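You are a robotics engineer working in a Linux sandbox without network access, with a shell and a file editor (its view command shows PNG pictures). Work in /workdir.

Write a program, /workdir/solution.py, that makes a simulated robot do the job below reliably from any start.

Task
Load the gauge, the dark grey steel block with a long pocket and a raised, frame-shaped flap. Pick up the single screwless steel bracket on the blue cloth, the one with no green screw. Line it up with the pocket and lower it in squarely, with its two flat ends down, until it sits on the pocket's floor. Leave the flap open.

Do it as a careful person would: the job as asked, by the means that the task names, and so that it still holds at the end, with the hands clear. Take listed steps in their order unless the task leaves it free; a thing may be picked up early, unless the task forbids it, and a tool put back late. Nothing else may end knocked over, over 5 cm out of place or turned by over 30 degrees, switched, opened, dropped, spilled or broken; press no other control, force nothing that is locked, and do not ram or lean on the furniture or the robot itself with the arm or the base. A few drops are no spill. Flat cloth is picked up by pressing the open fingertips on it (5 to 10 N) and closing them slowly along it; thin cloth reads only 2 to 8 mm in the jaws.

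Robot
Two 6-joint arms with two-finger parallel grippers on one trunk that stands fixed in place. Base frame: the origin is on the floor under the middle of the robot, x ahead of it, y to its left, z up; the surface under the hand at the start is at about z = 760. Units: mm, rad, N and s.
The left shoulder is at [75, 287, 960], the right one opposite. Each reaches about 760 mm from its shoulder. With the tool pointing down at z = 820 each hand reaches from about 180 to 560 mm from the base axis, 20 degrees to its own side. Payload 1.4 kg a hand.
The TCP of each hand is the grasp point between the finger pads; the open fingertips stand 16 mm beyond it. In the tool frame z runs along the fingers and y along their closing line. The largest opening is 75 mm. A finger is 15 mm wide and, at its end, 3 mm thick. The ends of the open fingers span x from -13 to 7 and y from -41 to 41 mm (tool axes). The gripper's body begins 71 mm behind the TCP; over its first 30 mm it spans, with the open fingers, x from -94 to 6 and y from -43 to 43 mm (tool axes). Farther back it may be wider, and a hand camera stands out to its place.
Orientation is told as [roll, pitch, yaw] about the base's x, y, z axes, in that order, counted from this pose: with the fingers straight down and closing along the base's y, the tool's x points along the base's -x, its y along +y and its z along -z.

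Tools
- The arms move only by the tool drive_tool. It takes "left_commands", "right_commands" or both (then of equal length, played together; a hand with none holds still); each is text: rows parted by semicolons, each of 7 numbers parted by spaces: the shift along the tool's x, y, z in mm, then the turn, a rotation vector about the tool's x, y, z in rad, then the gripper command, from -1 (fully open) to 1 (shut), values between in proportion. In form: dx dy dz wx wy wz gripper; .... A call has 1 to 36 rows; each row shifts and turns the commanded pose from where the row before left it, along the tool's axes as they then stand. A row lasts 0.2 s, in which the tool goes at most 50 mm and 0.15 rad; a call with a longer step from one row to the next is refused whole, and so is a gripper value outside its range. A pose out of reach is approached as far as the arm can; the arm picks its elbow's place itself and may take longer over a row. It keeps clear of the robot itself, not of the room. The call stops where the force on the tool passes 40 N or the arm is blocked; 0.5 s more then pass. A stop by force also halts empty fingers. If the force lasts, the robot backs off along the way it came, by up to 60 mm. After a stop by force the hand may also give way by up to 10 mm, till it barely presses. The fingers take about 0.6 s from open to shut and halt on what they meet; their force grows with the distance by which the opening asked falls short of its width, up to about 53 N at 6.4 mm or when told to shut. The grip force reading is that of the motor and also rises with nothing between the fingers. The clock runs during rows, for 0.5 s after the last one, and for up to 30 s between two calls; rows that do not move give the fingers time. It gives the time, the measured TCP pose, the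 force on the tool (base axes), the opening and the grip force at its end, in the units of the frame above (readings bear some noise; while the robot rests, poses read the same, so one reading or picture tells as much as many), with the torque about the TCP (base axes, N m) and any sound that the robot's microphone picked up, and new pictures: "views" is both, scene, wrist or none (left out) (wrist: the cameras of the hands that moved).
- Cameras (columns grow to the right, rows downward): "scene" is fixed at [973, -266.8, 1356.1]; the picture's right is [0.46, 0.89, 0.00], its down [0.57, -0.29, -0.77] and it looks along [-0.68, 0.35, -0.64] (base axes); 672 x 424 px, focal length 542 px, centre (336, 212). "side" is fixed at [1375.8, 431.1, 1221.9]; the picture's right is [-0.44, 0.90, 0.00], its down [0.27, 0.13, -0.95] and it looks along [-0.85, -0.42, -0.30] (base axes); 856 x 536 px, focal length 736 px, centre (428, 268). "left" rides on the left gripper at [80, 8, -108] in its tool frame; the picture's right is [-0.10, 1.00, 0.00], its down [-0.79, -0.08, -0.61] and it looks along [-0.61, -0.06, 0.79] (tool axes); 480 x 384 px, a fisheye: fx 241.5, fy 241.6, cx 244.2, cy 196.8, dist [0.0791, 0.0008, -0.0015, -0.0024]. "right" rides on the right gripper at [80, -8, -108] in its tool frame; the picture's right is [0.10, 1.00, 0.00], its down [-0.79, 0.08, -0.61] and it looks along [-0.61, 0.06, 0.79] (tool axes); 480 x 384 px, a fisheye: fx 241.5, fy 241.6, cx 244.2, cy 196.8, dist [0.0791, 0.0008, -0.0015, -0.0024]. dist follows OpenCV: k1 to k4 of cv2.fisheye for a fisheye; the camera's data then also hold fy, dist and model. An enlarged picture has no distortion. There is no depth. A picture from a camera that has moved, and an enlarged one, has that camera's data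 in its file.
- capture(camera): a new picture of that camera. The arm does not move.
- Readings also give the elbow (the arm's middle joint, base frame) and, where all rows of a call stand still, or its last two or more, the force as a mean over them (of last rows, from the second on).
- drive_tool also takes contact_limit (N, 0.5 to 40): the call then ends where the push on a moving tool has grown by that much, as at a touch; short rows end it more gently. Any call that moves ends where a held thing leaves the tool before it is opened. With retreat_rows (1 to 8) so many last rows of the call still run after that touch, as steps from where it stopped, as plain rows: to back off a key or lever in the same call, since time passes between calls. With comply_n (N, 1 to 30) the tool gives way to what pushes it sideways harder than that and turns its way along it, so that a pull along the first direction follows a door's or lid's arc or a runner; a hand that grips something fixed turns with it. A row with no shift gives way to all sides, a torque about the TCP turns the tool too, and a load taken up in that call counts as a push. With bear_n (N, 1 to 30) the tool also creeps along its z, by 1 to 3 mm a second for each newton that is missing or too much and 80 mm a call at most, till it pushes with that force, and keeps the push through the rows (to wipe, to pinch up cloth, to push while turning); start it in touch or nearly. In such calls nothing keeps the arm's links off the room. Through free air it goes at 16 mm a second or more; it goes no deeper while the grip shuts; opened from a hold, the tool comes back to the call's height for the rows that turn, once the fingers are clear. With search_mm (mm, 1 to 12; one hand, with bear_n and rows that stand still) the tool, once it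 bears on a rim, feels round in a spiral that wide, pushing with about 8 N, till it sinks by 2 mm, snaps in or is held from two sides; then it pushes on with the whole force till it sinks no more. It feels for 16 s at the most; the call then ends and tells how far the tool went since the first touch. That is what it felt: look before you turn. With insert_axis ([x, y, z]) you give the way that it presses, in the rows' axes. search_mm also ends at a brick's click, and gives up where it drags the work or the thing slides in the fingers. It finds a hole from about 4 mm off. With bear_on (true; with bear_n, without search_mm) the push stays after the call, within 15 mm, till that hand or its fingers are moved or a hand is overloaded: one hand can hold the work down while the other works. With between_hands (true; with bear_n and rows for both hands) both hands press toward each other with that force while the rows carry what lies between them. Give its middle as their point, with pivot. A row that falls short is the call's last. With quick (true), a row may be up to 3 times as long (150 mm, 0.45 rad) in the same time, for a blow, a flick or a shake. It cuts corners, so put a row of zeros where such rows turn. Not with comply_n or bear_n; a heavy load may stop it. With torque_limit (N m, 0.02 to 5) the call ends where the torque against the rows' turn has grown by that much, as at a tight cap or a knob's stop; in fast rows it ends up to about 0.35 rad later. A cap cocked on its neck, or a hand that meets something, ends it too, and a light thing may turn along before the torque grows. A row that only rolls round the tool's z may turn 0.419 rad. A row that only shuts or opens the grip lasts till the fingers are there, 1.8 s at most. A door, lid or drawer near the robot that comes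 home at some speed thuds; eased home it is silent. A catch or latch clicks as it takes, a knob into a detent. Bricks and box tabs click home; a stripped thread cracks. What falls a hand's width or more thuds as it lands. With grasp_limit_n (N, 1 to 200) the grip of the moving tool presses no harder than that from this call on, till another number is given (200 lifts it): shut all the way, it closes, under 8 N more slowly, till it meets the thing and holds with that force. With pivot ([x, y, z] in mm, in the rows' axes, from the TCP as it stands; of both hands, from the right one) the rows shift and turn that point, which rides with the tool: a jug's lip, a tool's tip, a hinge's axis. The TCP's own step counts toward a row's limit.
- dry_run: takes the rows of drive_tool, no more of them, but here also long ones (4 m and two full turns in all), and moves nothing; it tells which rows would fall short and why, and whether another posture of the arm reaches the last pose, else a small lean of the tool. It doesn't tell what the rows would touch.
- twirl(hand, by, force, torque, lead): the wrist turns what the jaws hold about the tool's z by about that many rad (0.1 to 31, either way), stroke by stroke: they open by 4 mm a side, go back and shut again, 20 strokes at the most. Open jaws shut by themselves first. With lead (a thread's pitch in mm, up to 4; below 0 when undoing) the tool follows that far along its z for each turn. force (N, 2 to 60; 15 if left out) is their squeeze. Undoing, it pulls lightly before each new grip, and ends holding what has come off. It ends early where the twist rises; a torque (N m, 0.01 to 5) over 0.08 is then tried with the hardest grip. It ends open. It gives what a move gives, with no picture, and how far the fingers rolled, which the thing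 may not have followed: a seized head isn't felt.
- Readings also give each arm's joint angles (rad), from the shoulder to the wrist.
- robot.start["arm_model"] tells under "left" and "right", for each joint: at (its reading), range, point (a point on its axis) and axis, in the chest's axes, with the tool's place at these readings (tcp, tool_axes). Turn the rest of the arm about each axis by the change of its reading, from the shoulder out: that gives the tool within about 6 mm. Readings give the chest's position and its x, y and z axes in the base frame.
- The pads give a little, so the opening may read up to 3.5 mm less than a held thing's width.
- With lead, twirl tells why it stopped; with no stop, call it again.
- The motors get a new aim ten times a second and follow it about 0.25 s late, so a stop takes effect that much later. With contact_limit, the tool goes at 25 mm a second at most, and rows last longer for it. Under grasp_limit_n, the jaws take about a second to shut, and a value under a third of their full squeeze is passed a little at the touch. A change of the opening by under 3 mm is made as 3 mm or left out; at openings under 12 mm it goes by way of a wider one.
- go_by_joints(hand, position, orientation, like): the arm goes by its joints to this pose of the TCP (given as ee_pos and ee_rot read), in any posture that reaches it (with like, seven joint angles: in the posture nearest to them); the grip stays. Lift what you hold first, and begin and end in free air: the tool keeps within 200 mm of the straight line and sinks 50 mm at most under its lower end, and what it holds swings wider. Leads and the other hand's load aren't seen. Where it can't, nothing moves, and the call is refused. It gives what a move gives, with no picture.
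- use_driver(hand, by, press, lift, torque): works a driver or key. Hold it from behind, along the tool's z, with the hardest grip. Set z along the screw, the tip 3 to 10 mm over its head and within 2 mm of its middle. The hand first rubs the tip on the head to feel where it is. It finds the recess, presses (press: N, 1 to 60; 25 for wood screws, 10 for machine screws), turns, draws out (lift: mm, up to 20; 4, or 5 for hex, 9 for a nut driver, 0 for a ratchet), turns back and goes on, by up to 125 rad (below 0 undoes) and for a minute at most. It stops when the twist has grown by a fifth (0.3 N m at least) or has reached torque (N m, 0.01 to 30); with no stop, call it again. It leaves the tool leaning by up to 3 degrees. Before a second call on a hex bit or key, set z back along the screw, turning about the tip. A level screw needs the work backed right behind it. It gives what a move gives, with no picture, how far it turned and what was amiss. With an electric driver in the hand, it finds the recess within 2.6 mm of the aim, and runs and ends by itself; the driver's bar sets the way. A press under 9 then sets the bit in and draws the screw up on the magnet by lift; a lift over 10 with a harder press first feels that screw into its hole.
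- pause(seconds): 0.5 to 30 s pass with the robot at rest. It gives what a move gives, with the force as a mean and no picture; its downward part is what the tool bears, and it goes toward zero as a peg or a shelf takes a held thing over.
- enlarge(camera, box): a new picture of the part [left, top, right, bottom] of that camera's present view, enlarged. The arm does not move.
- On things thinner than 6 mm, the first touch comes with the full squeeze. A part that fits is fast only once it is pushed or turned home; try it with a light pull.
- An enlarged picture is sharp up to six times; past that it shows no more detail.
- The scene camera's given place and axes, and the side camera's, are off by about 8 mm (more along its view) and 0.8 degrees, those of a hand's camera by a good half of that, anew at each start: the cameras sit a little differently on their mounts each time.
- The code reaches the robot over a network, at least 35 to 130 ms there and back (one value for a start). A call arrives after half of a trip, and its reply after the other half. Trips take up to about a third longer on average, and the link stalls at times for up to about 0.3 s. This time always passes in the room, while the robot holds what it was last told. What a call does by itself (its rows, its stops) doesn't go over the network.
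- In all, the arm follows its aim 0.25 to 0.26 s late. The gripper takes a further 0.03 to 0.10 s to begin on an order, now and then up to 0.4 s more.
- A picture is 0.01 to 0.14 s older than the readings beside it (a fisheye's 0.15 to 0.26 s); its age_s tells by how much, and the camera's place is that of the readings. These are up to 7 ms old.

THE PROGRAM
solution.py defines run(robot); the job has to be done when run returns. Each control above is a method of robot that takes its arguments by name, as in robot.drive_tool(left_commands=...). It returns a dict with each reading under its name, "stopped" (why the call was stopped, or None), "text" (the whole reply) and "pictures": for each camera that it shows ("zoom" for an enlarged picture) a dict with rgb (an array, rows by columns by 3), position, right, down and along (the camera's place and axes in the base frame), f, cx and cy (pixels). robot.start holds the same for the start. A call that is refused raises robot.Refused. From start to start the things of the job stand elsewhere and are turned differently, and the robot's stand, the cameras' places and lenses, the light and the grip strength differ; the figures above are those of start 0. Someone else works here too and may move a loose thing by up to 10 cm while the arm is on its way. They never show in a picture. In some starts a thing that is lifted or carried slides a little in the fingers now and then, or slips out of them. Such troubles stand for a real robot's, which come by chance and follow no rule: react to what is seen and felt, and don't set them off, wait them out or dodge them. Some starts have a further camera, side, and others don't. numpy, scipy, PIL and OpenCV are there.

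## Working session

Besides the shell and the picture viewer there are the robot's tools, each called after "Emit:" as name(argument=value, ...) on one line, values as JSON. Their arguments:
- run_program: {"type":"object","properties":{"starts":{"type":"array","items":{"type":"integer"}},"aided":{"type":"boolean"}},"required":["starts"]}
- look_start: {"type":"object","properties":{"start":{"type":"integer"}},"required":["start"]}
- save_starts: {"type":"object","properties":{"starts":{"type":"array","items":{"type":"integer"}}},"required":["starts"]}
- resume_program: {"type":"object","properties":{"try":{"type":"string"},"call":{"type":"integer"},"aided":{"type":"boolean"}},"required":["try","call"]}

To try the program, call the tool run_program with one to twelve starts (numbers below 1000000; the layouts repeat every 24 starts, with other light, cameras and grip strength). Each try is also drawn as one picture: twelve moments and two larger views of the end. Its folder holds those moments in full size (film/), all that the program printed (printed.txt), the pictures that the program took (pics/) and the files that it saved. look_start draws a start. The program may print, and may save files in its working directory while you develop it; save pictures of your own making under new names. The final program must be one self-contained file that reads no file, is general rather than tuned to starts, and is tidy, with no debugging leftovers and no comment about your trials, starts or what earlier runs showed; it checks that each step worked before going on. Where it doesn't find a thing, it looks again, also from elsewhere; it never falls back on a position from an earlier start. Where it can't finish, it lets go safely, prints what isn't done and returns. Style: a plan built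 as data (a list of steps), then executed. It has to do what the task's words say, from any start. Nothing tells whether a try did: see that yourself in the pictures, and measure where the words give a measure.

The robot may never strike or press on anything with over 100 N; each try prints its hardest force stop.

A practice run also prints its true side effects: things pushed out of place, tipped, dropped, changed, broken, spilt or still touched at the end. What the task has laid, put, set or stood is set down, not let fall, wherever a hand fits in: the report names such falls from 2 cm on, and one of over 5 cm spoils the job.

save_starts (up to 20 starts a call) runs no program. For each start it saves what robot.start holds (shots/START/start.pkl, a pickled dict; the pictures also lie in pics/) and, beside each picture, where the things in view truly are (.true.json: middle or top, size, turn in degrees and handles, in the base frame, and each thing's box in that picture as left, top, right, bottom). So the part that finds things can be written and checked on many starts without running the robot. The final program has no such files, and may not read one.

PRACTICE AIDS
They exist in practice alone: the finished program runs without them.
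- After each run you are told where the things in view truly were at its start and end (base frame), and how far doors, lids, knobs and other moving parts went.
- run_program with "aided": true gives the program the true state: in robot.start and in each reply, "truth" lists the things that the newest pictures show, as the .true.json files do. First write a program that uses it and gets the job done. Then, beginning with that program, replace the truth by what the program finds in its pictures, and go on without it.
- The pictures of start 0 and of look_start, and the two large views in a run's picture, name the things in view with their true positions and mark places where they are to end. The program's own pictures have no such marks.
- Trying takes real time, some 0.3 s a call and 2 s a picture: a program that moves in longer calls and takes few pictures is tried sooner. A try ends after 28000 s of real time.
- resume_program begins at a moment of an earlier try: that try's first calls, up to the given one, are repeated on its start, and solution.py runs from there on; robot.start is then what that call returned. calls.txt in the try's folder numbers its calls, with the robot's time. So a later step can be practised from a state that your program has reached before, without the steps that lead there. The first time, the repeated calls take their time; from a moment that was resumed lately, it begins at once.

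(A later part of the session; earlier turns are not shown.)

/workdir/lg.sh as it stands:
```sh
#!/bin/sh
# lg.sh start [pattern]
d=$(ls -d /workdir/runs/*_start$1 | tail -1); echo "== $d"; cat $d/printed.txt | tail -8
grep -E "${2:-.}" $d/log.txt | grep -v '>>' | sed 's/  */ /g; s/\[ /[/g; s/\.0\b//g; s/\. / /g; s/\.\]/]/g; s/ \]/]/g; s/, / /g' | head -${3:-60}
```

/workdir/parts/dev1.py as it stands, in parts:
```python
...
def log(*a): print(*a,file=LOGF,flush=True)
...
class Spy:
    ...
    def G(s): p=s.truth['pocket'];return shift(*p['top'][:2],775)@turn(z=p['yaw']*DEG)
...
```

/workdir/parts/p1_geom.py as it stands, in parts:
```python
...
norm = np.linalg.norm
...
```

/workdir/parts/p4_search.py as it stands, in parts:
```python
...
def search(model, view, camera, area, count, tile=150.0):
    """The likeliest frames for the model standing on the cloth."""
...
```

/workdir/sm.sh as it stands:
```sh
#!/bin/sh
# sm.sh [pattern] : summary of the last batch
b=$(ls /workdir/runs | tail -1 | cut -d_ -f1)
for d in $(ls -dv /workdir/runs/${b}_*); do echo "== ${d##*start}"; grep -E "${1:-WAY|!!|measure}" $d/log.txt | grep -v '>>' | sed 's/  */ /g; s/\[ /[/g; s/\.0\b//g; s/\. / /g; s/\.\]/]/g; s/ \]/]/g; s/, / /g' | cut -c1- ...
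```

View /workdir/start0/pics/000_scene.png

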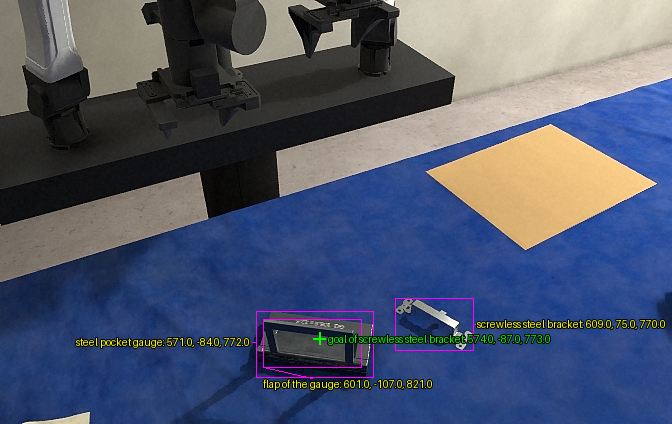

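Emit:
run_program(starts=[110,96,97,98,99,100,101,103,104,105,107,134], aided=true)

```text
start 110: the program ran to its end; ended at 242 s after 125 calls; force stops 0; side effects: none; picture: runs/023_start110/film.png
truly, at the start (base frame, mm): screwless steel bracket middle [693.0, 105.0, 770.0], turned 123.0 degrees; pocket of the gauge top [668.0, -115.0, 769.0], turned -103.0 degrees; brown liner paper middle [470.0, 450.0, 760.0], its own corners [[606.0, 289.0, 760.0], [583.0, 629.0, 760.0], [333.0, 611.0, 760.0], [357.0, 272.0, 760.0]], 100% lying open; steel pocket gauge middle [664.0, -114.0, 772.0], turned -103.0 degrees; flap of the gauge middle [701.0, -123.0, 821.0], turned to 100.0 degrees (shut 0.0, open 100.0)
truly, at the end (base frame, mm): screwless steel bracket middle [668.0, -114.0, 780.0], turned 76.0 degrees; pocket of the gauge top [668.0, -115.0, 769.0], turned -103.0 degrees; brown liner paper middle [470.0, 450.0, 760.0], its own corners [[606.0, 289.0, 760.0], [583.0, 629.0, 760.0], [333.0, 611.0, 760.0], [357.0, 272.0, 760.0]], 100% lying open; cream rag middle [590.0, -493.0, 777.0], its own corners [[583.0, -516.0, 761.0], [499.0, -506.0, 779.0], [583.0, -363.0, 761.0], [674.0, -503.0, 761.0]], 35% lying open
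truly, parts that move: flap of the gauge turns from 0 (shut) to 100 (open) degrees: 100 at the start, 100 to 100 on the way, 100 at the end

start 96: the program ran to its end; ended at 219 s after 114 calls; force stops 0; side effects: none; picture: runs/023_start96/film.png
truly, at the start (base frame, mm): screwless steel bracket middle [609.0, 75.0, 770.0], turned 24.0 degrees; pocket of the gauge top [574.0, -87.0, 769.0], turned -126.0 degrees; flap of the gauge middle [601.0, -107.0, 821.0], turned to 100.0 degrees (shut 0.0, open 100.0); steel pocket gauge middle [571.0, -85.0, 772.0], turned -126.0 degrees; brown liner paper middle [420.0, 450.0, 760.0], its own corners [[557.0, 289.0, 760.0], [533.0, 628.0, 760.0], [283.0, 611.0, 760.0], [307.0, 272.0, 760.0]], 100% lying open
truly, at the end (base frame, mm): screwless steel bracket middle [574.0, -87.0, 780.0], turned 53.0 degrees; pocket of the gauge top [574.0, -87.0, 769.0], turned -127.0 degrees; brown liner paper middle [420.0, 450.0, 760.0], its own corners [[557.0, 289.0, 760.0], [533.0, 628.0, 760.0], [283.0, 611.0, 760.0], [307.0, 272.0, 760.0]], 100% lying open; cream rag middle [540.0, -493.0, 777.0], its own corners [[533.0, -516.0, 761.0], [449.0, -507.0, 779.0], [533.0, -364.0, 761.0], [624.0, -503.0, 761.0]], 35% lying open
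truly, parts that move: flap of the gauge turns from 0 (shut) to 100 (open) degrees: 100 at the start, 100 to 100 on the way, 100 at the end
Could not set it down for a better grip: the left hand stopped: stopped in row 16 (left hand): the held thing left the tool; the commanded pose is now the measured one.

start 97: the program ran to its end; ended at 144 s after 72 calls; force stops 0; side effects: none; picture: runs/023_start97/film.png
truly, at the start (base frame, mm): screwless steel bracket middle [426.0, 110.0, 770.0], turned 98.0 degrees; pocket of the gauge top [638.0, -71.0, 769.0], turned -69.0 degrees; brown liner paper middle [420.0, 450.0, 760.0], its own corners [[557.0, 289.0, 760.0], [533.0, 628.0, 760.0], [283.0, 611.0, 760.0], [307.0, 272.0, 760.0]], 100% lying open; flap of the gauge middle [670.0, -59.0, 821.0], turned to 100.0 degrees (shut 0.0, open 100.0); steel pocket gauge middle [634.0, -72.0, 772.0], turned -69.0 degrees
truly, at the end (base frame, mm): screwless steel bracket middle [638.0, -71.0, 780.0], turned 111.0 degrees; pocket of the gauge top [638.0, -71.0, 769.0], turned -69.0 degrees; brown liner paper middle [420.0, 450.0, 760.0], its own corners [[557.0, 289.0, 760.0], [533.0, 628.0, 760.0], [283.0, 611.0, 760.0], [307.0, 272.0, 760.0]], 100% lying open; cream rag middle [540.0, -493.0, 777.0], its own corners [[533.0, -516.0, 761.0], [449.0, -507.0, 779.0], [533.0, -364.0, 761.0], [624.0, -503.0, 761.0]], 35% lying open
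truly, parts that move: flap of the gauge turns from 0 (shut) to 100 (open) degrees: 100 at the start, 100 to 100 on the way, 100 at the end

start 98: the program ran to its end; ended at 150 s after 98 calls; force stops 0; side effects: none; picture: runs/023_start98/film.png
truly, at the start (base frame, mm): screwless steel bracket middle [583.0, 50.0, 770.0], turned -78.0 degrees; pocket of the gauge top [507.0, -241.0, 769.0], turned 138.0 degrees; flap of the gauge middle [484.0, -266.0, 821.0], turned to 100.0 degrees (shut 0.0, open 100.0); steel pocket gauge middle [510.0, -238.0, 772.0], turned 138.0 degrees; brown liner paper middle [470.0, 400.0, 760.0], its own corners [[607.0, 239.0, 760.0], [583.0, 578.0, 760.0], [333.0, 561.0, 760.0], [357.0, 222.0, 760.0]], 100% lying open
truly, at the end (base frame, mm): screwless steel bracket middle [507.0, -241.0, 780.0], turned -42.0 degrees; pocket of the gauge top [507.0, -241.0, 769.0], turned 139.0 degrees; flap of the gauge middle [484.0, -267.0, 821.0], turned to 100.0 degrees (shut 0.0, open 100.0); brown liner paper middle [470.0, 400.0, 760.0], its own corners [[607.0, 239.0, 760.0], [583.0, 578.0, 760.0], [333.0, 561.0, 760.0], [357.0, 222.0, 760.0]], 100% lying open; steel pocket gauge middle [509.0, -238.0, 772.0], turned 139.0 degrees; cream rag middle [590.0, -543.0, 777.0], its own corners [[583.0, -566.0, 761.0], [499.0, -557.0, 779.0], [583.0, -414.0, 761.0], [674.0, -553.0, 761.0]], 35% lying open
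truly, parts that move: flap of the gauge turns from 0 (shut) to 100 (open) degrees: 100 at the start, 100 to 100 on the way, 100 at the end

start 99: the program ran to its end; ended at 201 s after 123 calls; force stops 0; side effects: none; picture: runs/023_start99/film.png
truly, at the start (base frame, mm): screwless steel bracket middle [502.0, -68.0, 770.0], turned -115.0 degrees; pocket of the gauge top [480.0, -208.0, 769.0], turned 32.0 degrees; flap of the gauge middle [462.0, -179.0, 821.0], turned to 100.0 degrees (shut 0.0, open 100.0); steel pocket gauge middle [482.0, -211.0, 772.0], turned 32.0 degrees; brown liner paper middle [470.0, 350.0, 760.0], its own corners [[607.0, 189.0, 760.0], [583.0, 528.0, 760.0], [333.0, 511.0, 760.0], [357.0, 172.0, 760.0]], 100% lying open
truly, at the end (base frame, mm): screwless steel bracket middle [480.0, -208.0, 780.0], turned -148.0 degrees; pocket of the gauge top [480.0, -208.0, 769.0], turned 32.0 degrees; brown liner paper middle [470.0, 350.0, 760.0], its own corners [[607.0, 189.0, 760.0], [583.0, 528.0, 760.0], [333.0, 511.0, 760.0], [357.0, 172.0, 760.0]], 100% lying open; flap of the gauge middle [462.0, -179.0, 821.0], turned to 100.0 degrees (shut 0.0, open 100.0); steel pocket gauge middle [482.0, -211.0, 772.0], turned 32.0 degrees; cream rag middle [590.0, -593.0, 777.0], its own corners [[583.0, -616.0, 761.0], [499.0, -607.0, 779.0], [583.0, -464.0, 761.0], [674.0, -603.0, 761.0]], 35% lying open
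truly, parts that move: flap of the gauge turns from 0 (shut) to 100 (open) degrees: 100 at the start, 100 to 100 on the way, 100 at the end

start 100: the program ran to its end; ended at 171 s after 110 calls; force stops 0; side effects: none; picture: runs/023_start100/film.png
truly, at the start (base frame, mm): screwless steel bracket middle [456.0, 114.0, 770.0], turned -72.0 degrees; pocket of the gauge top [544.0, -90.0, 769.0], turned 152.0 degrees; brown liner paper middle [420.0, 400.0, 760.0], its own corners [[557.0, 239.0, 760.0], [533.0, 578.0, 760.0], [283.0, 561.0, 760.0], [307.0, 222.0, 760.0]], 100% lying open; flap of the gauge middle [528.0, -120.0, 821.0], turned to 100.0 degrees (shut 0.0, open 100.0); steel pocket gauge middle [546.0, -86.0, 772.0], turned 152.0 degrees
truly, at the end (base frame, mm): screwless steel bracket middle [544.0, -90.0, 780.0], turned -28.0 degrees; pocket of the gauge top [544.0, -90.0, 769.0], turned 152.0 degrees; brown liner paper middle [420.0, 400.0, 760.0], its own corners [[557.0, 239.0, 760.0], [533.0, 578.0, 760.0], [283.0, 561.0, 760.0], [307.0, 222.0, 760.0]], 100% lying open; cream rag middle [540.0, -543.0, 777.0], its own corners [[533.0, -566.0, 761.0], [449.0, -557.0, 779.0], [533.0, -414.0, 761.0], [624.0, -553.0, 761.0]], 35% lying open; flap of the gauge middle [528.0, -120.0, 821.0], turned to 100.0 degrees (shut 0.0, open 100.0)
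truly, parts that move: flap of the gauge turns from 0 (shut) to 100 (open) degrees: 100 at the start, 100 to 100 on the way, 100 at the end
Could not pick up the bracket: the bracket is not where it was.

start 101: the program ran to its end; ended at 128 s after 83 calls; force stops 0; side effects: none; picture: runs/023_start101/film.png
truly, at the start (base frame, mm): screwless steel bracket middle [445.0, 124.0, 770.0], turned -162.0 degrees; pocket of the gauge top [410.0, 9.0, 769.0], turned -30.0 degrees; flap of the gauge middle [427.0, 38.0, 821.0], turned to 100.0 degrees (shut 0.0, open 100.0); steel pocket gauge middle [408.0, 6.0, 772.0], turned -30.0 degrees; brown liner paper middle [420.0, 450.0, 760.0], its own corners [[557.0, 289.0, 760.0], [533.0, 628.0, 760.0], [283.0, 611.0, 760.0], [307.0, 272.0, 760.0]], 100% lying open
truly, at the end (base frame, mm): screwless steel bracket middle [410.0, 9.0, 780.0], turned 150.0 degrees; pocket of the gauge top [410.0, 9.0, 769.0], turned -30.0 degrees; brown liner paper middle [420.0, 450.0, 760.0], its own corners [[557.0, 289.0, 760.0], [533.0, 628.0, 760.0], [283.0, 611.0, 760.0], [307.0, 272.0, 760.0]], 100% lying open; cream rag middle [540.0, -493.0, 777.0], its own corners [[533.0, -516.0, 761.0], [449.0, -507.0, 779.0], [533.0, -364.0, 761.0], [624.0, -503.0, 761.0]], 35% lying open; flap of the gauge middle [427.0, 38.0, 821.0], turned to 100.0 degrees (shut 0.0, open 100.0)
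truly, parts that move: flap of the gauge turns from 0 (shut) to 100 (open) degrees: 100 at the start, 100 to 100 on the way, 100 at the end

start 103: the program ran to its end; ended at 122 s after 77 calls; force stops 0; side effects: none; picture: runs/023_start103/film.png
truly, at the start (base frame, mm): screwless steel bracket middle [356.0, 116.0, 770.0], turned -112.0 degrees; pocket of the gauge top [348.0, -134.0, 769.0], turned -64.0 degrees; flap of the gauge middle [379.0, -119.0, 821.0], turned to 100.0 degrees (shut 0.0, open 100.0); steel pocket gauge middle [344.0, -136.0, 772.0], turned -64.0 degrees; brown liner paper middle [370.0, 400.0, 760.0], its own corners [[507.0, 239.0, 760.0], [483.0, 578.0, 760.0], [233.0, 561.0, 760.0], [257.0, 222.0, 760.0]], 100% lying open; cream rag middle [490.0, -543.0, 777.0], its own corners [[483.0, -566.0, 761.0], [399.0, -557.0, 779.0], [483.0, -414.0, 761.0], [574.0, -553.0, 761.0]], 35% lying open
truly, at the end (base frame, mm): screwless steel bracket middle [348.0, -134.0, 780.0], turned -65.0 degrees; pocket of the gauge top [348.0, -134.0, 769.0], turned -64.0 degrees; brown liner paper middle [370.0, 400.0, 760.0], its own corners [[507.0, 239.0, 760.0], [483.0, 578.0, 760.0], [233.0, 561.0, 760.0], [257.0, 222.0, 760.0]], 100% lying open; flap of the gauge middle [379.0, -119.0, 821.0], turned to 100.0 degrees (shut 0.0, open 100.0); steel pocket gauge middle [344.0, -136.0, 772.0], turned -64.0 degrees; cream rag middle [490.0, -543.0, 777.0], its own corners [[483.0, -566.0, 761.0], [399.0, -557.0, 779.0], [483.0, -414.0, 761.0], [574.0, -553.0, 761.0]], 35% lying open
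truly, parts that move: flap of the gauge turns from 0 (shut) to 100 (open) degrees: 100 at the start, 100 to 100 on the way, 100 at the end

start 104: the program ran to its end; ended at 119 s after 72 calls; force stops 0; side effects: none; picture: runs/023_start104/film.png
truly, at the start (base frame, mm): screwless steel bracket middle [325.0, 100.0, 770.0], turned 90.0 degrees; pocket of the gauge top [424.0, -80.0, 769.0], turned 56.0 degrees; flap of the gauge middle [396.0, -61.0, 821.0], turned to 100.0 degrees (shut 0.0, open 100.0); steel pocket gauge middle [427.0, -82.0, 772.0], turned 56.0 degrees; brown liner paper middle [470.0, 400.0, 760.0], its own corners [[607.0, 239.0, 760.0], [583.0, 578.0, 760.0], [333.0, 561.0, 760.0], [357.0, 222.0, 760.0]], 100% lying open
truly, at the end (base frame, mm): screwless steel bracket middle [424.0, -80.0, 780.0], turned 56.0 degrees; pocket of the gauge top [424.0, -80.0, 769.0], turned 56.0 degrees; brown liner paper middle [470.0, 400.0, 760.0], its own corners [[607.0, 239.0, 760.0], [583.0, 578.0, 760.0], [333.0, 561.0, 760.0], [357.0, 222.0, 760.0]], 100% lying open; flap of the gauge middle [396.0, -61.0, 821.0], turned to 100.0 degrees (shut 0.0, open 100.0); steel pocket gauge middle [427.0, -82.0, 772.0], turned 56.0 degrees; cream rag middle [590.0, -543.0, 777.0], its own corners [[583.0, -566.0, 761.0], [499.0, -557.0, 779.0], [583.0, -414.0, 761.0], [674.0, -553.0, 761.0]], 35% lying open
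truly, parts that move: flap of the gauge turns from 0 (shut) to 100 (open) degrees: 100 at the start, 100 to 100 on the way, 100 at the end

start 105: the program ran to its end; ended at 175 s after 109 calls; force stops 0; side effects: none; picture: runs/023_start105/film.png
truly, at the start (base frame, mm): screwless steel bracket middle [661.0, 149.0, 770.0], turned -179.0 degrees; pocket of the gauge top [478.0, -163.0, 769.0], turned 120.0 degrees; flap of the gauge middle [449.0, -180.0, 821.0], turned to 100.0 degrees (shut 0.0, open 100.0); brown liner paper middle [420.0, 450.0, 760.0], its own corners [[557.0, 289.0, 760.0], [533.0, 628.0, 760.0], [283.0, 611.0, 760.0], [307.0, 272.0, 760.0]], 100% lying open; steel pocket gauge middle [481.0, -161.0, 772.0], turned 120.0 degrees
truly, at the end (base frame, mm): screwless steel bracket middle [478.0, -163.0, 780.0], turned -60.0 degrees; pocket of the gauge top [478.0, -163.0, 769.0], turned 120.0 degrees; brown liner paper middle [420.0, 450.0, 760.0], its own corners [[557.0, 289.0, 760.0], [533.0, 628.0, 760.0], [283.0, 611.0, 760.0], [307.0, 272.0, 760.0]], 100% lying open; flap of the gauge middle [448.0, -180.0, 821.0], turned to 100.0 degrees (shut 0.0, open 100.0); cream rag middle [540.0, -493.0, 777.0], its own corners [[533.0, -516.0, 761.0], [449.0, -507.0, 779.0], [533.0, -364.0, 761.0], [624.0, -503.0, 761.0]], 35% lying open; steel pocket gauge middle [481.0, -161.0, 772.0], turned 120.0 degrees
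truly, parts that move: flap of the gauge turns from 0 (shut) to 100 (open) degrees: 100 at the start, 100 to 100 on the way, 100 at the end

start 107: the program ran to its end; ended at 189 s after 112 calls; force stops 0; side effects: none; picture: runs/023_start107/film.png
truly, at the start (base frame, mm): screwless steel bracket middle [652.0, 79.0, 770.0], turned 177.0 degrees; pocket of the gauge top [516.0, -188.0, 769.0], turned -91.0 degrees; flap of the gauge middle [550.0, -188.0, 821.0], turned to 100.0 degrees (shut 0.0, open 100.0); steel pocket gauge middle [512.0, -188.0, 772.0], turned -91.0 degrees; brown liner paper middle [420.0, 400.0, 760.0], its own corners [[557.0, 239.0, 760.0], [533.0, 578.0, 760.0], [283.0, 561.0, 760.0], [307.0, 222.0, 760.0]], 100% lying open
truly, at the end (base frame, mm): screwless steel bracket middle [516.0, -188.0, 780.0], turned 89.0 degrees; pocket of the gauge top [516.0, -188.0, 769.0], turned -91.0 degrees; brown liner paper middle [420.0, 400.0, 760.0], its own corners [[557.0, 239.0, 760.0], [533.0, 578.0, 760.0], [283.0, 561.0, 760.0], [307.0, 222.0, 760.0]], 100% lying open; cream rag middle [540.0, -543.0, 777.0], its own corners [[533.0, -566.0, 761.0], [449.0, -557.0, 779.0], [533.0, -414.0, 761.0], [624.0, -553.0, 761.0]], 35% lying open; flap of the gauge middle [550.0, -188.0, 821.0], turned to 100.0 degrees (shut 0.0, open 100.0); steel pocket gauge middle [512.0, -188.0, 772.0], turned -91.0 degrees
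truly, parts that move: flap of the gauge turns from 0 (shut) to 100 (open) degrees: 100 at the start, 100 to 100 on the way, 100 at the end
Could not set it down for a better grip: the left hand stopped: stopped in row 5 (left hand): the held thing left the tool; the commanded pose is now the measured one.

start 134: the program ran to its end; ended at 216 s after 122 calls; force stops 0; side effects: none; picture: runs/023_start134/film.png
truly, at the start (base frame, mm): screwless steel bracket middle [693.0, 105.0, 770.0], turned 123.0 degrees; pocket of the gauge top [668.0, -115.0, 769.0], turned -104.0 degrees; steel pocket gauge middle [664.0, -114.0, 772.0], turned -104.0 degrees; flap of the gauge middle [701.0, -123.0, 821.0], turned to 100.0 degrees (shut 0.0, open 100.0); brown liner paper middle [470.0, 450.0, 760.0], its own corners [[607.0, 289.0, 760.0], [583.0, 628.0, 760.0], [333.0, 611.0, 760.0], [357.0, 272.0, 760.0]], 100% lying open
truly, at the end (base frame, mm): screwless steel bracket middle [668.0, -115.0, 780.0], turned 76.0 degrees; pocket of the gauge top [668.0, -115.0, 769.0], turned -104.0 degrees; brown liner paper middle [470.0, 450.0, 760.0], its own corners [[607.0, 289.0, 760.0], [583.0, 628.0, 760.0], [333.0, 611.0, 760.0], [357.0, 272.0, 760.0]], 100% lying open; cream rag middle [590.0, -493.0, 777.0], its own corners [[583.0, -516.0, 761.0], [499.0, -507.0, 779.0], [583.0, -364.0, 761.0], [674.0, -503.0, 761.0]], 35% lying open
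truly, parts that move: flap of the gauge turns from 0 (shut) to 100 (open) degrees: 100 at the start, 100 to 100 on the way, 100 at the end
```

```bash
cd /workdir && mkdir -p bak/023 && cp parts/p[0-9]*.py bak/023/ && ./sm.sh 'WAY|fallen|measure' | tr '\n' ' ' | sed 's/== /\n/g' | cut -c1-230
```

```text
96 40 !! set_down Setback('the left hand stopped: stopped in row 16 (left hand): the held thing left the tool; the commanded pose is now the measured one') ([486 42 770] 35  48 fallen left B0.97/314 [-52 -146 -18 -0 -1 162] ([486 
97 66 WAY True r w67 1 1 ease 0.35 -00000112334555 70 measure G0.91/562 B0.98/390 [0.32 -0.45 -5.82 -0.12 0.02 -179.97] 
98 92 WAY True r w12 -1 -1 ease 0.58 -000001123345555 96 measure G0.99/558 B0.94/334 [0.21 0.09 -6 0.14 -0.29 179.8] 
99 117 WAY True r w12 1 -1 ease 0.52 -0000111123345555 121 measure G0.98/523 B0.94/373 [-0.15 -0.14 -5.67 0.27 0.13 -179.77] 
100 69 WAY False l w12 1 1 ease 0.09 -00001112 104 WAY True l w12 1 1 ease 0.11 -0000011223344555 108 measure G0.87/490 B0.98/343 [0.49 -0.2 -5.82 0.2 -0.2 -179.9] 
101 77 WAY True l w12 1 -1 ease 0.29 -00000111223345555 81 measure G1.00/605 B0.96/368 [-0.06 -0.28 -5.62 0.15 0.13 -179.98] 
103 71 WAY True r w12 -1 1 ease 0.48 -00000011122334555 75 measure G0.98/448 B0.93/358 [0.64 0.14 -5.18 -0.32 -0.14 0.07] 
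104 66 WAY True r w12 1 -1 ease 0.70 -0000011223345555 70 measure G0.97/499 B0.98/351 [-0.39 -0.06 -5.82 -0.34 -0.11 0.01] 
105 103 WAY True r w12 -1 -1 ease 0.51 -0000011223334555 107 measure G0.99/555 B0.95/320 [0.08 0.14 -5.81 0.19 -0.19 179.93] 
107 29 !! set_down Setback('the left hand stopped: stopped in row 5 (left hand): the held thing left the tool; the commanded pose is now the measured one') ([442 -35 770] 123 37 fallen left B0.93/251 [-153 -75 -17 0 -0 -147] ([442
110 119 WAY True r w67 -1 -1 ease 0.07 -00001112223333345555 123 measure G0.95/703 B0.96/387 [-0.22 -0.79 -5.87 0.08 -0.06 -179.94] 
134 116 WAY True r w67 -1 -1 ease 0.04 -000011122233445555 120 measure G0.94/722 B0.97/392 [-0.21 -0.56 -5.78 0.07 -0.04 -179.91] 
```

```bash
cd /workdir && ./lg.sh 100 ' L |plan pick|play' 20 | cut -c1-130 | tail -19
```

```text
 plan pick up the bracket ['left' 'grip w12 [-19 1 27 -7 -32 4] cost 0.58']
49 play [-26 12]
53 L - G0.86/378 B0.97/191 [5.8 13.3 13 10.7 14.1 4] F [4 -1 1] lag [2 8 3 -5 3 2] [787 815]
55 L 0 G0.93/399 B0.98/213 [3.5 5.6 5.3 7 11.2 3.7] F [-7 1 -1] lag [2 -22 21 -21 2 5] [784 812]
57 L 0 G0.82/362 B1.00/217 [2.4 3.4 3 2.3 6.6 3.6] F [9 -3 2] lag [0 6 7 -14 -1 1] [779 807]
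59 L 0 G0.83/350 B0.98/214 [3.1 2.4 2.5 1.3 5.7 3] F [2 -1 2] lag [2 15 1 -14 3 5] [777 805]
61 L 0 G0.82/339 B0.99/215 [3.2 1.7 2.2 -3.1 1.4 3.3] F [6 -1 1] lag [3 14 -2 -11 6 -1] [773 801]
63 L 1 G0.86/345 B0.98/204 [2.2 1.3 1.9 -3.6 1.6 3.4] F [-14 3 -2] lag [3 -21 14 -13 6 -3] [772 801]
65 L 1 G0.82/333 B0.98/200 [0.4 0.9 1.4 -3.1 2.7 3.5] F [7 -3 -2] lag [4 -21 12 -6 6 -5] [773 803]
67 L 1 G0.83/336 B0.99/203 [0.3 1 1.2 -2.8 2.9 3.6] F [-4 -0 -2] lag [3 -18 8 3 4 -4] [773 803]
69 L 2 G0.85/340 B0.99/216 [-2.9 1.8 2 0.1 1.4 3.9] F [15 -4 1] lag [-0 16 -6 1 -7 -2] [776 802]
72 L - G0.82/384 B0.99/200 [1.7 6.5 6.4 10.4 14.1 4.3] F [-3 2 -1] lag [-5 -26 17 -20 -5 -5] [787 815]
74 L 0 G0.82/370 B0.98/214 [3.5 4.8 4.1 7.2 11.9 3.8] F [6 -1 2] lag [-5 5 10 -15 -5 2] [784 812]
76 L 0 G0.82/371 B0.99/215 [3.9 4.2 4.1 5.2 10 3.7] F [2 -0 1] lag [-4 15 2 -11 -6 4] [782 810]
78 L 0 G0.89/375 B0.98/214 [3.1 3.1 3.4 -0.8 2.9 3.5] F [10 -3 1] lag [-3 2 18 -22 -2 3] [776 803]
80 L 0 G0.91/378 B0.99/215 [3.4 3.1 3.3 -1.4 2.3 3.5] F [-1 1 -0] lag [-2 -21 38 -42 -3 0] [775 802]
82 L 0 G0.85/357 B0.95/207 [5.5 2.6 2.8 -4.1 1.1 3.4] F [-8 2 0] lag [-1 -20 25 -22 -1 -1] [773 801]
84 L 1 G0.90/359 B0.98/200 [0.4 3.6 4.2 -3.5 0.3 3.8] F [-9 1 0] lag [2 -25 28 -22 3 -1] [773 801]
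86 L 1 G0.89/353 B0.98/196 [0.1 3 3.6 -3.5 1.8 3.7] F [-8 0 -2] lag [2 -23 22 -13 -2 1] [773 802]
```

Emit:
run_program(starts=[1012,1036,1060,1022,1046,1070,1094,1118], aided=true)

```text
start 1012: the program ran to its end; ended at 297 s after 222 calls; force stops 0; side effects: none; picture: runs/024_start1012/film.png
truly, at the start (base frame, mm): screwless steel bracket middle [456.0, 114.0, 770.0], turned -72.0 degrees; pocket of the gauge top [544.0, -90.0, 769.0], turned 152.0 degrees; brown liner paper middle [420.0, 400.0, 760.0], its own corners [[556.0, 239.0, 760.0], [533.0, 579.0, 760.0], [283.0, 561.0, 760.0], [307.0, 222.0, 760.0]], 100% lying open; flap of the gauge middle [528.0, -120.0, 821.0], turned to 100.0 degrees (shut 0.0, open 100.0); steel pocket gauge middle [546.0, -86.0, 772.0], turned 152.0 degrees
truly, at the end (base frame, mm): screwless steel bracket middle [544.0, -90.0, 780.0], turned -28.0 degrees; pocket of the gauge top [544.0, -90.0, 769.0], turned 152.0 degrees; brown liner paper middle [420.0, 400.0, 760.0], its own corners [[556.0, 239.0, 760.0], [533.0, 579.0, 760.0], [283.0, 561.0, 760.0], [307.0, 222.0, 760.0]], 100% lying open; cream rag middle [540.0, -543.0, 777.0], its own corners [[533.0, -566.0, 761.0], [449.0, -556.0, 779.0], [533.0, -413.0, 761.0], [624.0, -553.0, 761.0]], 35% lying open; flap of the gauge middle [528.0, -120.0, 821.0], turned to 100.0 degrees (shut 0.0, open 100.0)
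truly, parts that move: flap of the gauge turns from 0 (shut) to 100 (open) degrees: 100 at the start, 99.9 to 100 on the way, 100 at the end
Could not pick up the bracket: the bracket is not where it was.

start 1036: the program ran to its end; ended at 203 s after 103 calls; force stops 0; side effects: none; picture: runs/024_start1036/film.png
truly, at the start (base frame, mm): screwless steel bracket middle [456.0, 114.0, 770.0], turned -72.0 degrees; pocket of the gauge top [544.0, -90.0, 769.0], turned 152.0 degrees; flap of the gauge middle [528.0, -120.0, 821.0], turned to 100.0 degrees (shut 0.0, open 100.0); brown liner paper middle [420.0, 400.0, 760.0], its own corners [[557.0, 239.0, 760.0], [533.0, 578.0, 760.0], [283.0, 561.0, 760.0], [307.0, 222.0, 760.0]], 100% lying open; steel pocket gauge middle [546.0, -86.0, 772.0], turned 152.0 degrees
truly, at the end (base frame, mm): screwless steel bracket middle [544.0, -90.0, 780.0], turned 152.0 degrees; pocket of the gauge top [544.0, -90.0, 769.0], turned 152.0 degrees; brown liner paper middle [420.0, 400.0, 760.0], its own corners [[557.0, 239.0, 760.0], [533.0, 578.0, 760.0], [283.0, 561.0, 760.0], [307.0, 222.0, 760.0]], 100% lying open; cream rag middle [540.0, -543.0, 777.0], its own corners [[533.0, -566.0, 761.0], [449.0, -557.0, 779.0], [533.0, -414.0, 761.0], [624.0, -553.0, 761.0]], 35% lying open; flap of the gauge middle [528.0, -120.0, 821.0], turned to 100.0 degrees (shut 0.0, open 100.0)
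truly, parts that move: flap of the gauge turns from 0 (shut) to 100 (open) degrees: 100 at the start, 100 to 100 on the way, 100 at the end

start 1060: the program ran to its end; ended at 187 s after 107 calls; force stops 0; side effects: none; picture: runs/024_start1060/film.png
truly, at the start (base frame, mm): screwless steel bracket middle [456.0, 114.0, 770.0], turned -72.0 degrees; pocket of the gauge top [544.0, -90.0, 769.0], turned 152.0 degrees; flap of the gauge middle [528.0, -120.0, 821.0], turned to 100.0 degrees (shut 0.0, open 100.0); steel pocket gauge middle [546.0, -86.0, 772.0], turned 152.0 degrees; brown liner paper middle [420.0, 400.0, 760.0], its own corners [[556.0, 239.0, 760.0], [533.0, 579.0, 760.0], [283.0, 561.0, 760.0], [307.0, 222.0, 760.0]], 100% lying open
truly, at the end (base frame, mm): screwless steel bracket middle [545.0, -90.0, 780.0], turned 152.0 degrees; pocket of the gauge top [544.0, -90.0, 769.0], turned 152.0 degrees; brown liner paper middle [420.0, 400.0, 760.0], its own corners [[556.0, 239.0, 760.0], [533.0, 579.0, 760.0], [283.0, 561.0, 760.0], [307.0, 222.0, 760.0]], 100% lying open; cream rag middle [540.0, -543.0, 777.0], its own corners [[533.0, -566.0, 761.0], [449.0, -556.0, 779.0], [533.0, -413.0, 761.0], [624.0, -553.0, 761.0]], 35% lying open; flap of the gauge middle [528.0, -120.0, 821.0], turned to 100.0 degrees (shut 0.0, open 100.0)
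truly, parts that move: flap of the gauge turns from 0 (shut) to 100 (open) degrees: 100 at the start, 100 to 100 on the way, 100 at the end

start 1022: the program ran to its end; ended at 203 s after 110 calls; force stops 0; side effects: none; picture: runs/024_start1022/film.png
truly, at the start (base frame, mm): screwless steel bracket middle [693.0, 105.0, 770.0], turned 123.0 degrees; pocket of the gauge top [668.0, -115.0, 769.0], turned -104.0 degrees; brown liner paper middle [470.0, 450.0, 760.0], its own corners [[607.0, 289.0, 760.0], [583.0, 628.0, 760.0], [333.0, 611.0, 760.0], [357.0, 272.0, 760.0]], 100% lying open
truly, at the end (base frame, mm): screwless steel bracket middle [668.0, -115.0, 780.0], turned 76.0 degrees; pocket of the gauge top [668.0, -115.0, 769.0], turned -104.0 degrees; brown liner paper middle [470.0, 450.0, 760.0], its own corners [[607.0, 289.0, 760.0], [583.0, 628.0, 760.0], [333.0, 611.0, 760.0], [357.0, 272.0, 760.0]], 100% lying open; cream rag middle [590.0, -493.0, 777.0], its own corners [[583.0, -516.0, 761.0], [499.0, -507.0, 779.0], [583.0, -364.0, 761.0], [674.0, -503.0, 761.0]], 35% lying open
truly, parts that move: flap of the gauge turns from 0 (shut) to 100 (open) degrees: 100 at the start, 100 to 100 on the way, 100 at the end

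start 1046: the program ran to its end; ended at 315 s after 158 calls; force stops 0; side effects: none; picture: runs/024_start1046/film.png
truly, at the start (base frame, mm): screwless steel bracket middle [693.0, 105.0, 770.0], turned 123.0 degrees; pocket of the gauge top [668.0, -115.0, 769.0], turned -103.0 degrees; brown liner paper middle [470.0, 450.0, 760.0], its own corners [[606.0, 289.0, 760.0], [583.0, 629.0, 760.0], [333.0, 611.0, 760.0], [357.0, 272.0, 760.0]], 100% lying open; steel pocket gauge middle [664.0, -114.0, 772.0], turned -103.0 degrees; flap of the gauge middle [701.0, -123.0, 821.0], turned to 100.0 degrees (shut 0.0, open 100.0)
truly, at the end (base frame, mm): screwless steel bracket middle [668.0, -114.0, 780.0], turned 76.0 degrees; pocket of the gauge top [668.0, -115.0, 769.0], turned -103.0 degrees; brown liner paper middle [470.0, 450.0, 760.0], its own corners [[606.0, 289.0, 760.0], [583.0, 629.0, 760.0], [333.0, 611.0, 760.0], [357.0, 272.0, 760.0]], 100% lying open; cream rag middle [590.0, -493.0, 777.0], its own corners [[583.0, -516.0, 761.0], [499.0, -506.0, 779.0], [583.0, -363.0, 761.0], [674.0, -503.0, 761.0]], 35% lying open
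truly, parts that move: flap of the gauge turns from 0 (shut) to 100 (open) degrees: 100 at the start, 100 to 100 on the way, 100 at the end
Could not pick up the bracket: the bracket is not between the fingers.

start 1070: the program ran to its end; ended at 315 s after 170 calls; force stops 0; side effects: none; picture: runs/024_start1070/film.png
truly, at the start (base frame, mm): screwless steel bracket middle [693.0, 105.0, 770.0], turned 123.0 degrees; pocket of the gauge top [668.0, -115.0, 769.0], turned -104.0 degrees; brown liner paper middle [470.0, 450.0, 760.0], its own corners [[607.0, 289.0, 760.0], [583.0, 628.0, 760.0], [333.0, 611.0, 760.0], [357.0, 272.0, 760.0]], 100% lying open; steel pocket gauge middle [664.0, -114.0, 772.0], turned -104.0 degrees; flap of the gauge middle [701.0, -123.0, 821.0], turned to 100.0 degrees (shut 0.0, open 100.0)
truly, at the end (base frame, mm): screwless steel bracket middle [668.0, -115.0, 780.0], turned 76.0 degrees; pocket of the gauge top [668.0, -115.0, 769.0], turned -104.0 degrees; brown liner paper middle [470.0, 450.0, 760.0], its own corners [[607.0, 289.0, 760.0], [583.0, 628.0, 760.0], [333.0, 611.0, 760.0], [357.0, 272.0, 760.0]], 100% lying open; cream rag middle [590.0, -493.0, 777.0], its own corners [[583.0, -516.0, 761.0], [499.0, -507.0, 779.0], [583.0, -364.0, 761.0], [674.0, -503.0, 761.0]], 35% lying open
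truly, parts that move: flap of the gauge turns from 0 (shut) to 100 (open) degrees: 100 at the start, 100 to 100 on the way, 100 at the end
Could not pick up the bracket: the bracket is not where it was.

start 1094: the program ran to its end; ended at 317 s after 179 calls; force stops 0; side effects: none; picture: runs/024_start1094/film.png
truly, at the start (base frame, mm): screwless steel bracket middle [693.0, 105.0, 770.0], turned 123.0 degrees; pocket of the gauge top [668.0, -115.0, 769.0], turned -104.0 degrees; steel pocket gauge middle [664.0, -114.0, 772.0], turned -104.0 degrees; flap of the gauge middle [701.0, -123.0, 821.0], turned to 100.0 degrees (shut 0.0, open 100.0); brown liner paper middle [470.0, 450.0, 760.0], its own corners [[607.0, 289.0, 760.0], [583.0, 628.0, 760.0], [333.0, 611.0, 760.0], [357.0, 272.0, 760.0]], 100% lying open
truly, at the end (base frame, mm): screwless steel bracket middle [668.0, -115.0, 780.0], turned 76.0 degrees; pocket of the gauge top [668.0, -115.0, 769.0], turned -104.0 degrees; brown liner paper middle [470.0, 450.0, 760.0], its own corners [[607.0, 289.0, 760.0], [583.0, 628.0, 760.0], [333.0, 611.0, 760.0], [357.0, 272.0, 760.0]], 100% lying open; cream rag middle [590.0, -493.0, 777.0], its own corners [[583.0, -516.0, 761.0], [499.0, -507.0, 779.0], [583.0, -364.0, 761.0], [674.0, -503.0, 761.0]], 35% lying open
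truly, parts that move: flap of the gauge turns from 0 (shut) to 100 (open) degrees: 100 at the start, 100 to 100 on the way, 100 at the end
Could not pick up the bracket: the bracket is not where it was.

start 1118: the program ran to its end; ended at 241 s after 115 calls; force stops 0; side effects: none; picture: runs/024_start1118/film.png
truly, at the start (base frame, mm): screwless steel bracket middle [693.0, 105.0, 770.0], turned 123.0 degrees; pocket of the gauge top [668.0, -115.0, 769.0], turned -103.0 degrees; brown liner paper middle [470.0, 450.0, 760.0], its own corners [[606.0, 289.0, 760.0], [583.0, 629.0, 760.0], [333.0, 611.0, 760.0], [357.0, 272.0, 760.0]], 100% lying open; steel pocket gauge middle [664.0, -114.0, 772.0], turned -103.0 degrees; flap of the gauge middle [701.0, -123.0, 821.0], turned to 100.0 degrees (shut 0.0, open 100.0)
truly, at the end (base frame, mm): screwless steel bracket middle [667.0, -114.0, 780.0], turned 76.0 degrees; pocket of the gauge top [667.0, -114.0, 769.0], turned -104.0 degrees; brown liner paper middle [470.0, 450.0, 760.0], its own corners [[606.0, 289.0, 760.0], [583.0, 629.0, 760.0], [333.0, 611.0, 760.0], [357.0, 272.0, 760.0]], 100% lying open; cream rag middle [590.0, -493.0, 777.0], its own corners [[583.0, -516.0, 761.0], [499.0, -506.0, 779.0], [583.0, -363.0, 761.0], [674.0, -503.0, 761.0]], 35% lying open
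truly, parts that move: flap of the gauge turns from 0 (shut) to 100 (open) degrees: 100 at the start, 100 to 100 on the way, 100 at the end
```

```bash
cd /workdir && ./sm.sh 'WAY|!!' | cut -c1-110; ./lg.sh 1012 ' L |plan pick|play' 70 | cut -c1-120 | sed -n '5,40p'
```

```text
== 1012
17 !! pick_up Setback('the bracket is not where it was') ([467 42 770] -71 0 [760 780])
82 WAY False l w12 1 1 ease 0.06 -000112223333
109 WAY False l w12 1 1 ease 0.05 -000001122233
146 WAY False l w12 1 1 ease 0.06 -00000011222222222
179 WAY False l w12 1 1 ease 0.09 -000011223344555
216 WAY True l w12 1 1 ease 0.09 -00000111223344555
== 1022
104 WAY True r w67 -1 -1 ease 0.06 -000001112223345555
== 1036
97 WAY True l w12 -1 -1 ease 0.19 -0000011223345555
== 1046
32 !! pick_up Setback('the bracket is not between the fingers') ([693 105 770] 123 0 [760 780])
152 WAY True r w67 -1 -1 ease 0.06 -000011122333445555
== 1060
101 WAY True l w12 -1 -1 ease 0.18 -00000112233445555
== 1070
64 !! pick_up Setback('the bracket is not where it was') ([563 -13 770] 121 0 [760 780])
117 WAY False r w67 -1 -1 ease 0.17 -00000111223
164 WAY True r w67 -1 -1 ease 0.06 -0000000111222333345555
== 1094
58 !! pick_up Setback('the bracket is not where it was') ([580 77 770] 121 0 [760 780])
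173 WAY True r w67 -1 -1 ease 0.06 -00011112223345555
== 1118
109 WAY True r w67 -1 -1 ease 0.06 -00011122233345555
54 play [-24 14]
58 L - G0.90/397 B0.97/200 [3.5 13.5 12.9 8.8 12.4 3.5] F [9 -2 -0] lag [5 16 -16 11 10 2] [785 812]
60 L 0 G0.92/392 B0.99/204 [2.1 5.2 5.2 4.8 8.4 3.9] F [8 -1 1] lag [3 17 -14 1 4 4] [781 809]
62 L 0 G0.93/395 B0.99/205 [5.5 3.6 3.5 2.9 7.8 3.8] F [-0 0 1] lag [2 13 -1 -2 1 7] [779 808]
64 L 0 G0.86/358 B0.99/204 [3.4 3.3 3.2 -2.4 2.1 3.8] F [-3 -0 1] lag [3 11 -1 -4 -2 9] [774 802]
66 L 1 G0.87/354 B0.98/185 [0.6 1 1.3 -3.7 1.2 3.6] F [-7 2 -1] lag [2 -18 8 -5 -4 6] [773 801]
68 L 1 G0.86/348 B0.98/182 [0.1 1 1.4 -3.4 2 3.5] F [-9 1 -2] lag [2 -20 8 0 -3 4] [773 802]
70 L 2 G0.89/360 B0.99/194 [-0.1 0.3 0.7 -1.8 0 3.7] F [-2 0 1] lag [-1 10 5 3 -8 3] [775 800]
72 L 2 G0.87/357 B0.98/185 [-0.1 0.1 0.4 -2.8 -1.7 3.7] F [9 -2 1] lag [0 17 -4 13 -11 4] [774 798]
74 L 2 G0.89/362 B0.99/184 [-0.1 0.1 0.4 -3.2 -2.2 3.7] F [8 -3 1] lag [-3 25 -19 25 -15 3] [773 798]
76 L 3 G0.87/350 B0.99/160 [-0.1 0.1 0.3 -5.9 -6.4 3.3] F [-4 2 1] lag [1 17 -9 13 -7 2] [770 794]
78 L 3 G0.90/361 B0.95/198 [-0.1 -0.5 -0.4 -0.4 -0.8 3.2] F [-6 1 -1] lag [2 -10 7 -8 -4 1] [776 799]
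80 L 3 G0.90/370 B1.00/202 [0.7 -1.6 -1.5 -0.2 0.7 2.9] F [8 -2 1] lag [1 17 -1 -5 -5 -2] [776 800]
82 L 3 G0.90/366 B0.98/199 [1.6 -2.4 -3.1 -0.3 0.4 3.2] F [8 -2 2] lag [2 14 15 -14 2 3] [776 800]
85 L - G0.91/391 B0.98/199 [-0.1 4.6 4 10.2 13 3.4] F [-9 3 1] lag [-4 -18 10 -18 5 -8] [787 813]
87 L 0 G0.92/395 B0.99/200 [2 6.5 6.2 6.1 9.8 3.6] F [16 -4 1] lag [-1 12 -3 -14 4 -4] [782 810]
89 L 0 G0.89/389 B0.99/200 [5.9 5.6 5.5 2.9 7.8 3.5] F [2 -1 0] lag [0 13 -8 -2 8 -0] [779 808]
91 L 0 G0.92/384 B1.00/201 [5.6 5.5 5.9 0.4 5.3 3.5] F [-2 -0 1] lag [3 14 -7 -0 9 1] [777 805]
93 L 0 G0.87/365 B0.99/201 [5 2.4 2.3 -0 5 3.6] F [-1 0 2] lag [3 16 -1 -4 10 3] [776 805]
95 L 0 G0.89/360 B0.99/201 [3.7 2.6 2.6 -3.6 1.3 3.7] F [-3 -1 2] lag [2 21 -12 4 5 3] [773 801]
97 L 1 G0.91/361 B0.96/170 [-0.1 1.3 1.5 -3.9 0.4 3.7] F [-9 1 -0] lag [1 -23 17 -17 2 4] [772 800]
99 L 1 G0.89/360 B0.98/183 [-0.1 1.2 1.4 -3.1 2.4 3.7] F [-9 1 -2] lag [0 -21 14 -11 -1 4] [773 802]
101 L 2 G0.91/365 B0.99/185 [-0.3 0.2 0.5 -3.1 -0.9 3.8] F [6 -1 0] lag [-2 15 -8 7 -7 5] [773 799]
103 L 2 G0.88/356 B0.97/179 [-0.3 0.2 0.4 -3.2 -1.8 3.7] F [9 -2 1] lag [-2 27 -31 28 -9 6] [773 798]
105 L 2 G0.90/361 B0.96/169 [-0.3 0.3 0.3 -4 -4 3.7] F [7 -1 1] lag [-4 16 -9 12 -12 6] [772 796]
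107 L 3 G0.88/356 B0.97/159 [-0.2 0.2 0.7 -5 -5.7 3.3] F [7 -2 0] lag [-3 9 5 -2 -7 3] [770 795]
109 L 3 G0.88/361 B0.99/200 [0.1 -0.1 0.1 0.1 -0.3 3.2] F [4 -1 -1] lag [0 -11 19 -21 -3 -1] [776 800]
112 L - G0.92/394 B0.99/200 [0.5 5 4 8.6 11.2 3] F [-8 2 -1] lag [-6 -24 19 -23 3 -4] [785 810]
114 L 0 G0.91/388 B0.98/198 [3.6 9 9.3 4.1 8.4 3.9] F [10 -4 0] lag [-1 13 -2 -11 4 -2] [780 807]
116 L 0 G0.89/381 B1.00/201 [3.3 7.3 7.5 2 6 3.8] F [7 -2 1] lag [2 14 -5 -11 1 2] [778 806]
118 L 0 G0.90/387 B0.99/200 [4.7 3.2 3.2 2.6 7.5 3.7] F [5 -2 1] lag [1 11 -2 -7 -0 3] [779 807]
120 L 0 G0.93/391 B0.98/199 [5.2 2.2 2.2 1.4 6.6 3.6] F [1 -1 1] lag [1 12 3 -8 -2 4] [778 806]
122 L 0 G0.89/365 B0.98/199 [4.2 2.4 2.4 -1.3 3.5 3.7] F [2 -0 1] lag [-0 14 1 -6 -6 4] [775 803]
124 L 0 G0.86/346 B0.98/198 [4.2 2.3 2.5 -3 1.8 3.1] F [-7 2 3] lag [-0 18 -8 2 -6 6] [773 801]
126 L 1 G0.87/351 B0.97/176 [-0.1 1.9 1.9 -3.8 0.9 3.6] F [-9 3 -1] lag [4 -13 -2 -1 7 2] [773 800]
128 L 1 G0.88/352 B0.98/191 [-0.2 0.9 0.8 -1.5 4.1 3.7] F [-9 2 -2] lag [3 -17 1 0 4 7] [775 804]
```

```bash
cd /workdir && cat > t22.py <<'E'
import re,glob,numpy as np,collections,sys
S=collections.defaultdict(list)
for d in sorted(glob.glob('runs/0*')):
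    b=int(d[5:8])
    if b<int(sys.argv[1]) or b==20: continue
    s=int(d.split('start')[1]);G=None
    for l in open(d+'/log.txt'):
        m=re.search(r'plan G \[(.*?)\]',l)
        if m: G=np.array(m[1].split(),float)
        m=re.search(r'WAY (\w+) (\w) w(\d+) (\S+) (\S+) ease (\S+) (\S*)',l)
        if m and G is not None:
            o=G[:2]-[75,287 if m[2]=='l' else -287];o/=np.linalg.norm(o);a=np.radians(G[5])
            e=int(m[4])*o@[np.cos(a),np.sin(a)];sd=int(m[5])*o@[-np.sin(a),np.cos(a)]
            S[(s%24,m[2],m[3],m[4],m[5])].append((e,sd,float(m[6]),m[1]=='True'))
for k,v in sorted(S.items(),key=lambda kv:np.mean(kv[1],axis=0)[:2].sum()):
    a=np.mean(v,axis=0);print(*k,'end %.1f side %.1f ease %.2f'%tuple(a[:3]),'%d/%d'%(sum(x[3] for x in v),len(v)))
E
python3 t22.py 14
```

```text
19 r 12 -1 1 end -0.3 side -0.9 ease 0.77 0/1
1 r 67 -1 -1 end -0.0 side -1.0 ease 0.26 1/1
4 l 12 1 1 end -1.0 side 0.2 ease 0.08 5/11
11 r 12 -1 -1 end 0.2 side -1.0 ease 0.37 1/6
14 r 67 -1 -1 end 0.5 side -0.9 ease 0.08 10/12
0 r 12 -1 -1 end 0.9 side -0.5 ease 0.31 4/4
19 l 12 1 -1 end 0.9 side -0.5 ease 0.24 1/1
20 r 67 -1 1 end -0.3 side 1.0 ease 0.42 2/2
6 r 12 1 -1 end 1.0 side -0.2 ease 0.34 2/2
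4 l 12 -1 -1 end 1.0 side -0.2 ease 0.18 2/2
7 l 12 1 -1 end 1.0 side -0.2 ease 0.30 1/1
1 r 67 -1 1 end -0.0 side 1.0 ease 0.36 1/1
1 r 67 1 1 end 0.0 side 1.0 ease 0.35 2/2
7 r 12 -1 1 end 0.0 side 1.0 ease 0.48 2/2
10 r 12 -1 -1 end 1.0 side 0.1 ease 0.41 2/2
18 r 12 1 1 end 0.1 side 1.0 ease 0.50 1/1
21 r 67 1 1 end 0.1 side 1.0 ease 0.81 3/3
5 l 12 1 -1 end 1.0 side 0.2 ease 0.34 4/4
9 r 12 -1 -1 end 0.2 side 1.0 ease 0.51 4/4
11 r 67 -1 1 end 0.2 side 1.0 ease 0.72 4/4
6 r 12 1 1 end 1.0 side 0.3 ease 0.41 2/2
23 r 12 -1 -1 end 0.3 side 1.0 ease 0.49 2/2
18 l 12 1 1 end 1.0 side 0.3 ease 0.38 1/1
20 r 67 1 1 end 0.3 side 1.0 ease 0.43 1/1
13 r 12 -1 -1 end 1.0 side 0.3 ease 0.69 2/2
16 r 12 1 1 end 0.9 side 0.3 ease 0.65 2/2
15 l 67 1 1 end 0.3 side 0.9 ease 0.46 2/2
3 r 12 1 -1 end 0.9 side 0.4 ease 0.52 4/4
8 r 12 1 -1 end 0.9 side 0.4 ease 0.61 3/3
22 r 12 1 1 end 0.5 side 0.9 ease 0.82 1/2
22 r 67 1 1 end 0.5 side 0.9 ease 0.71 2/2
19 l 12 1 1 end 0.9 side 0.5 ease 0.44 2/2
12 r 67 1 1 end 0.8 side 0.6 ease 0.47 3/3
2 r 12 -1 -1 end 0.7 side 0.7 ease 0.55 4/4
17 r 12 1 -1 end 0.7 side 0.7 ease 0.72 3/3
```

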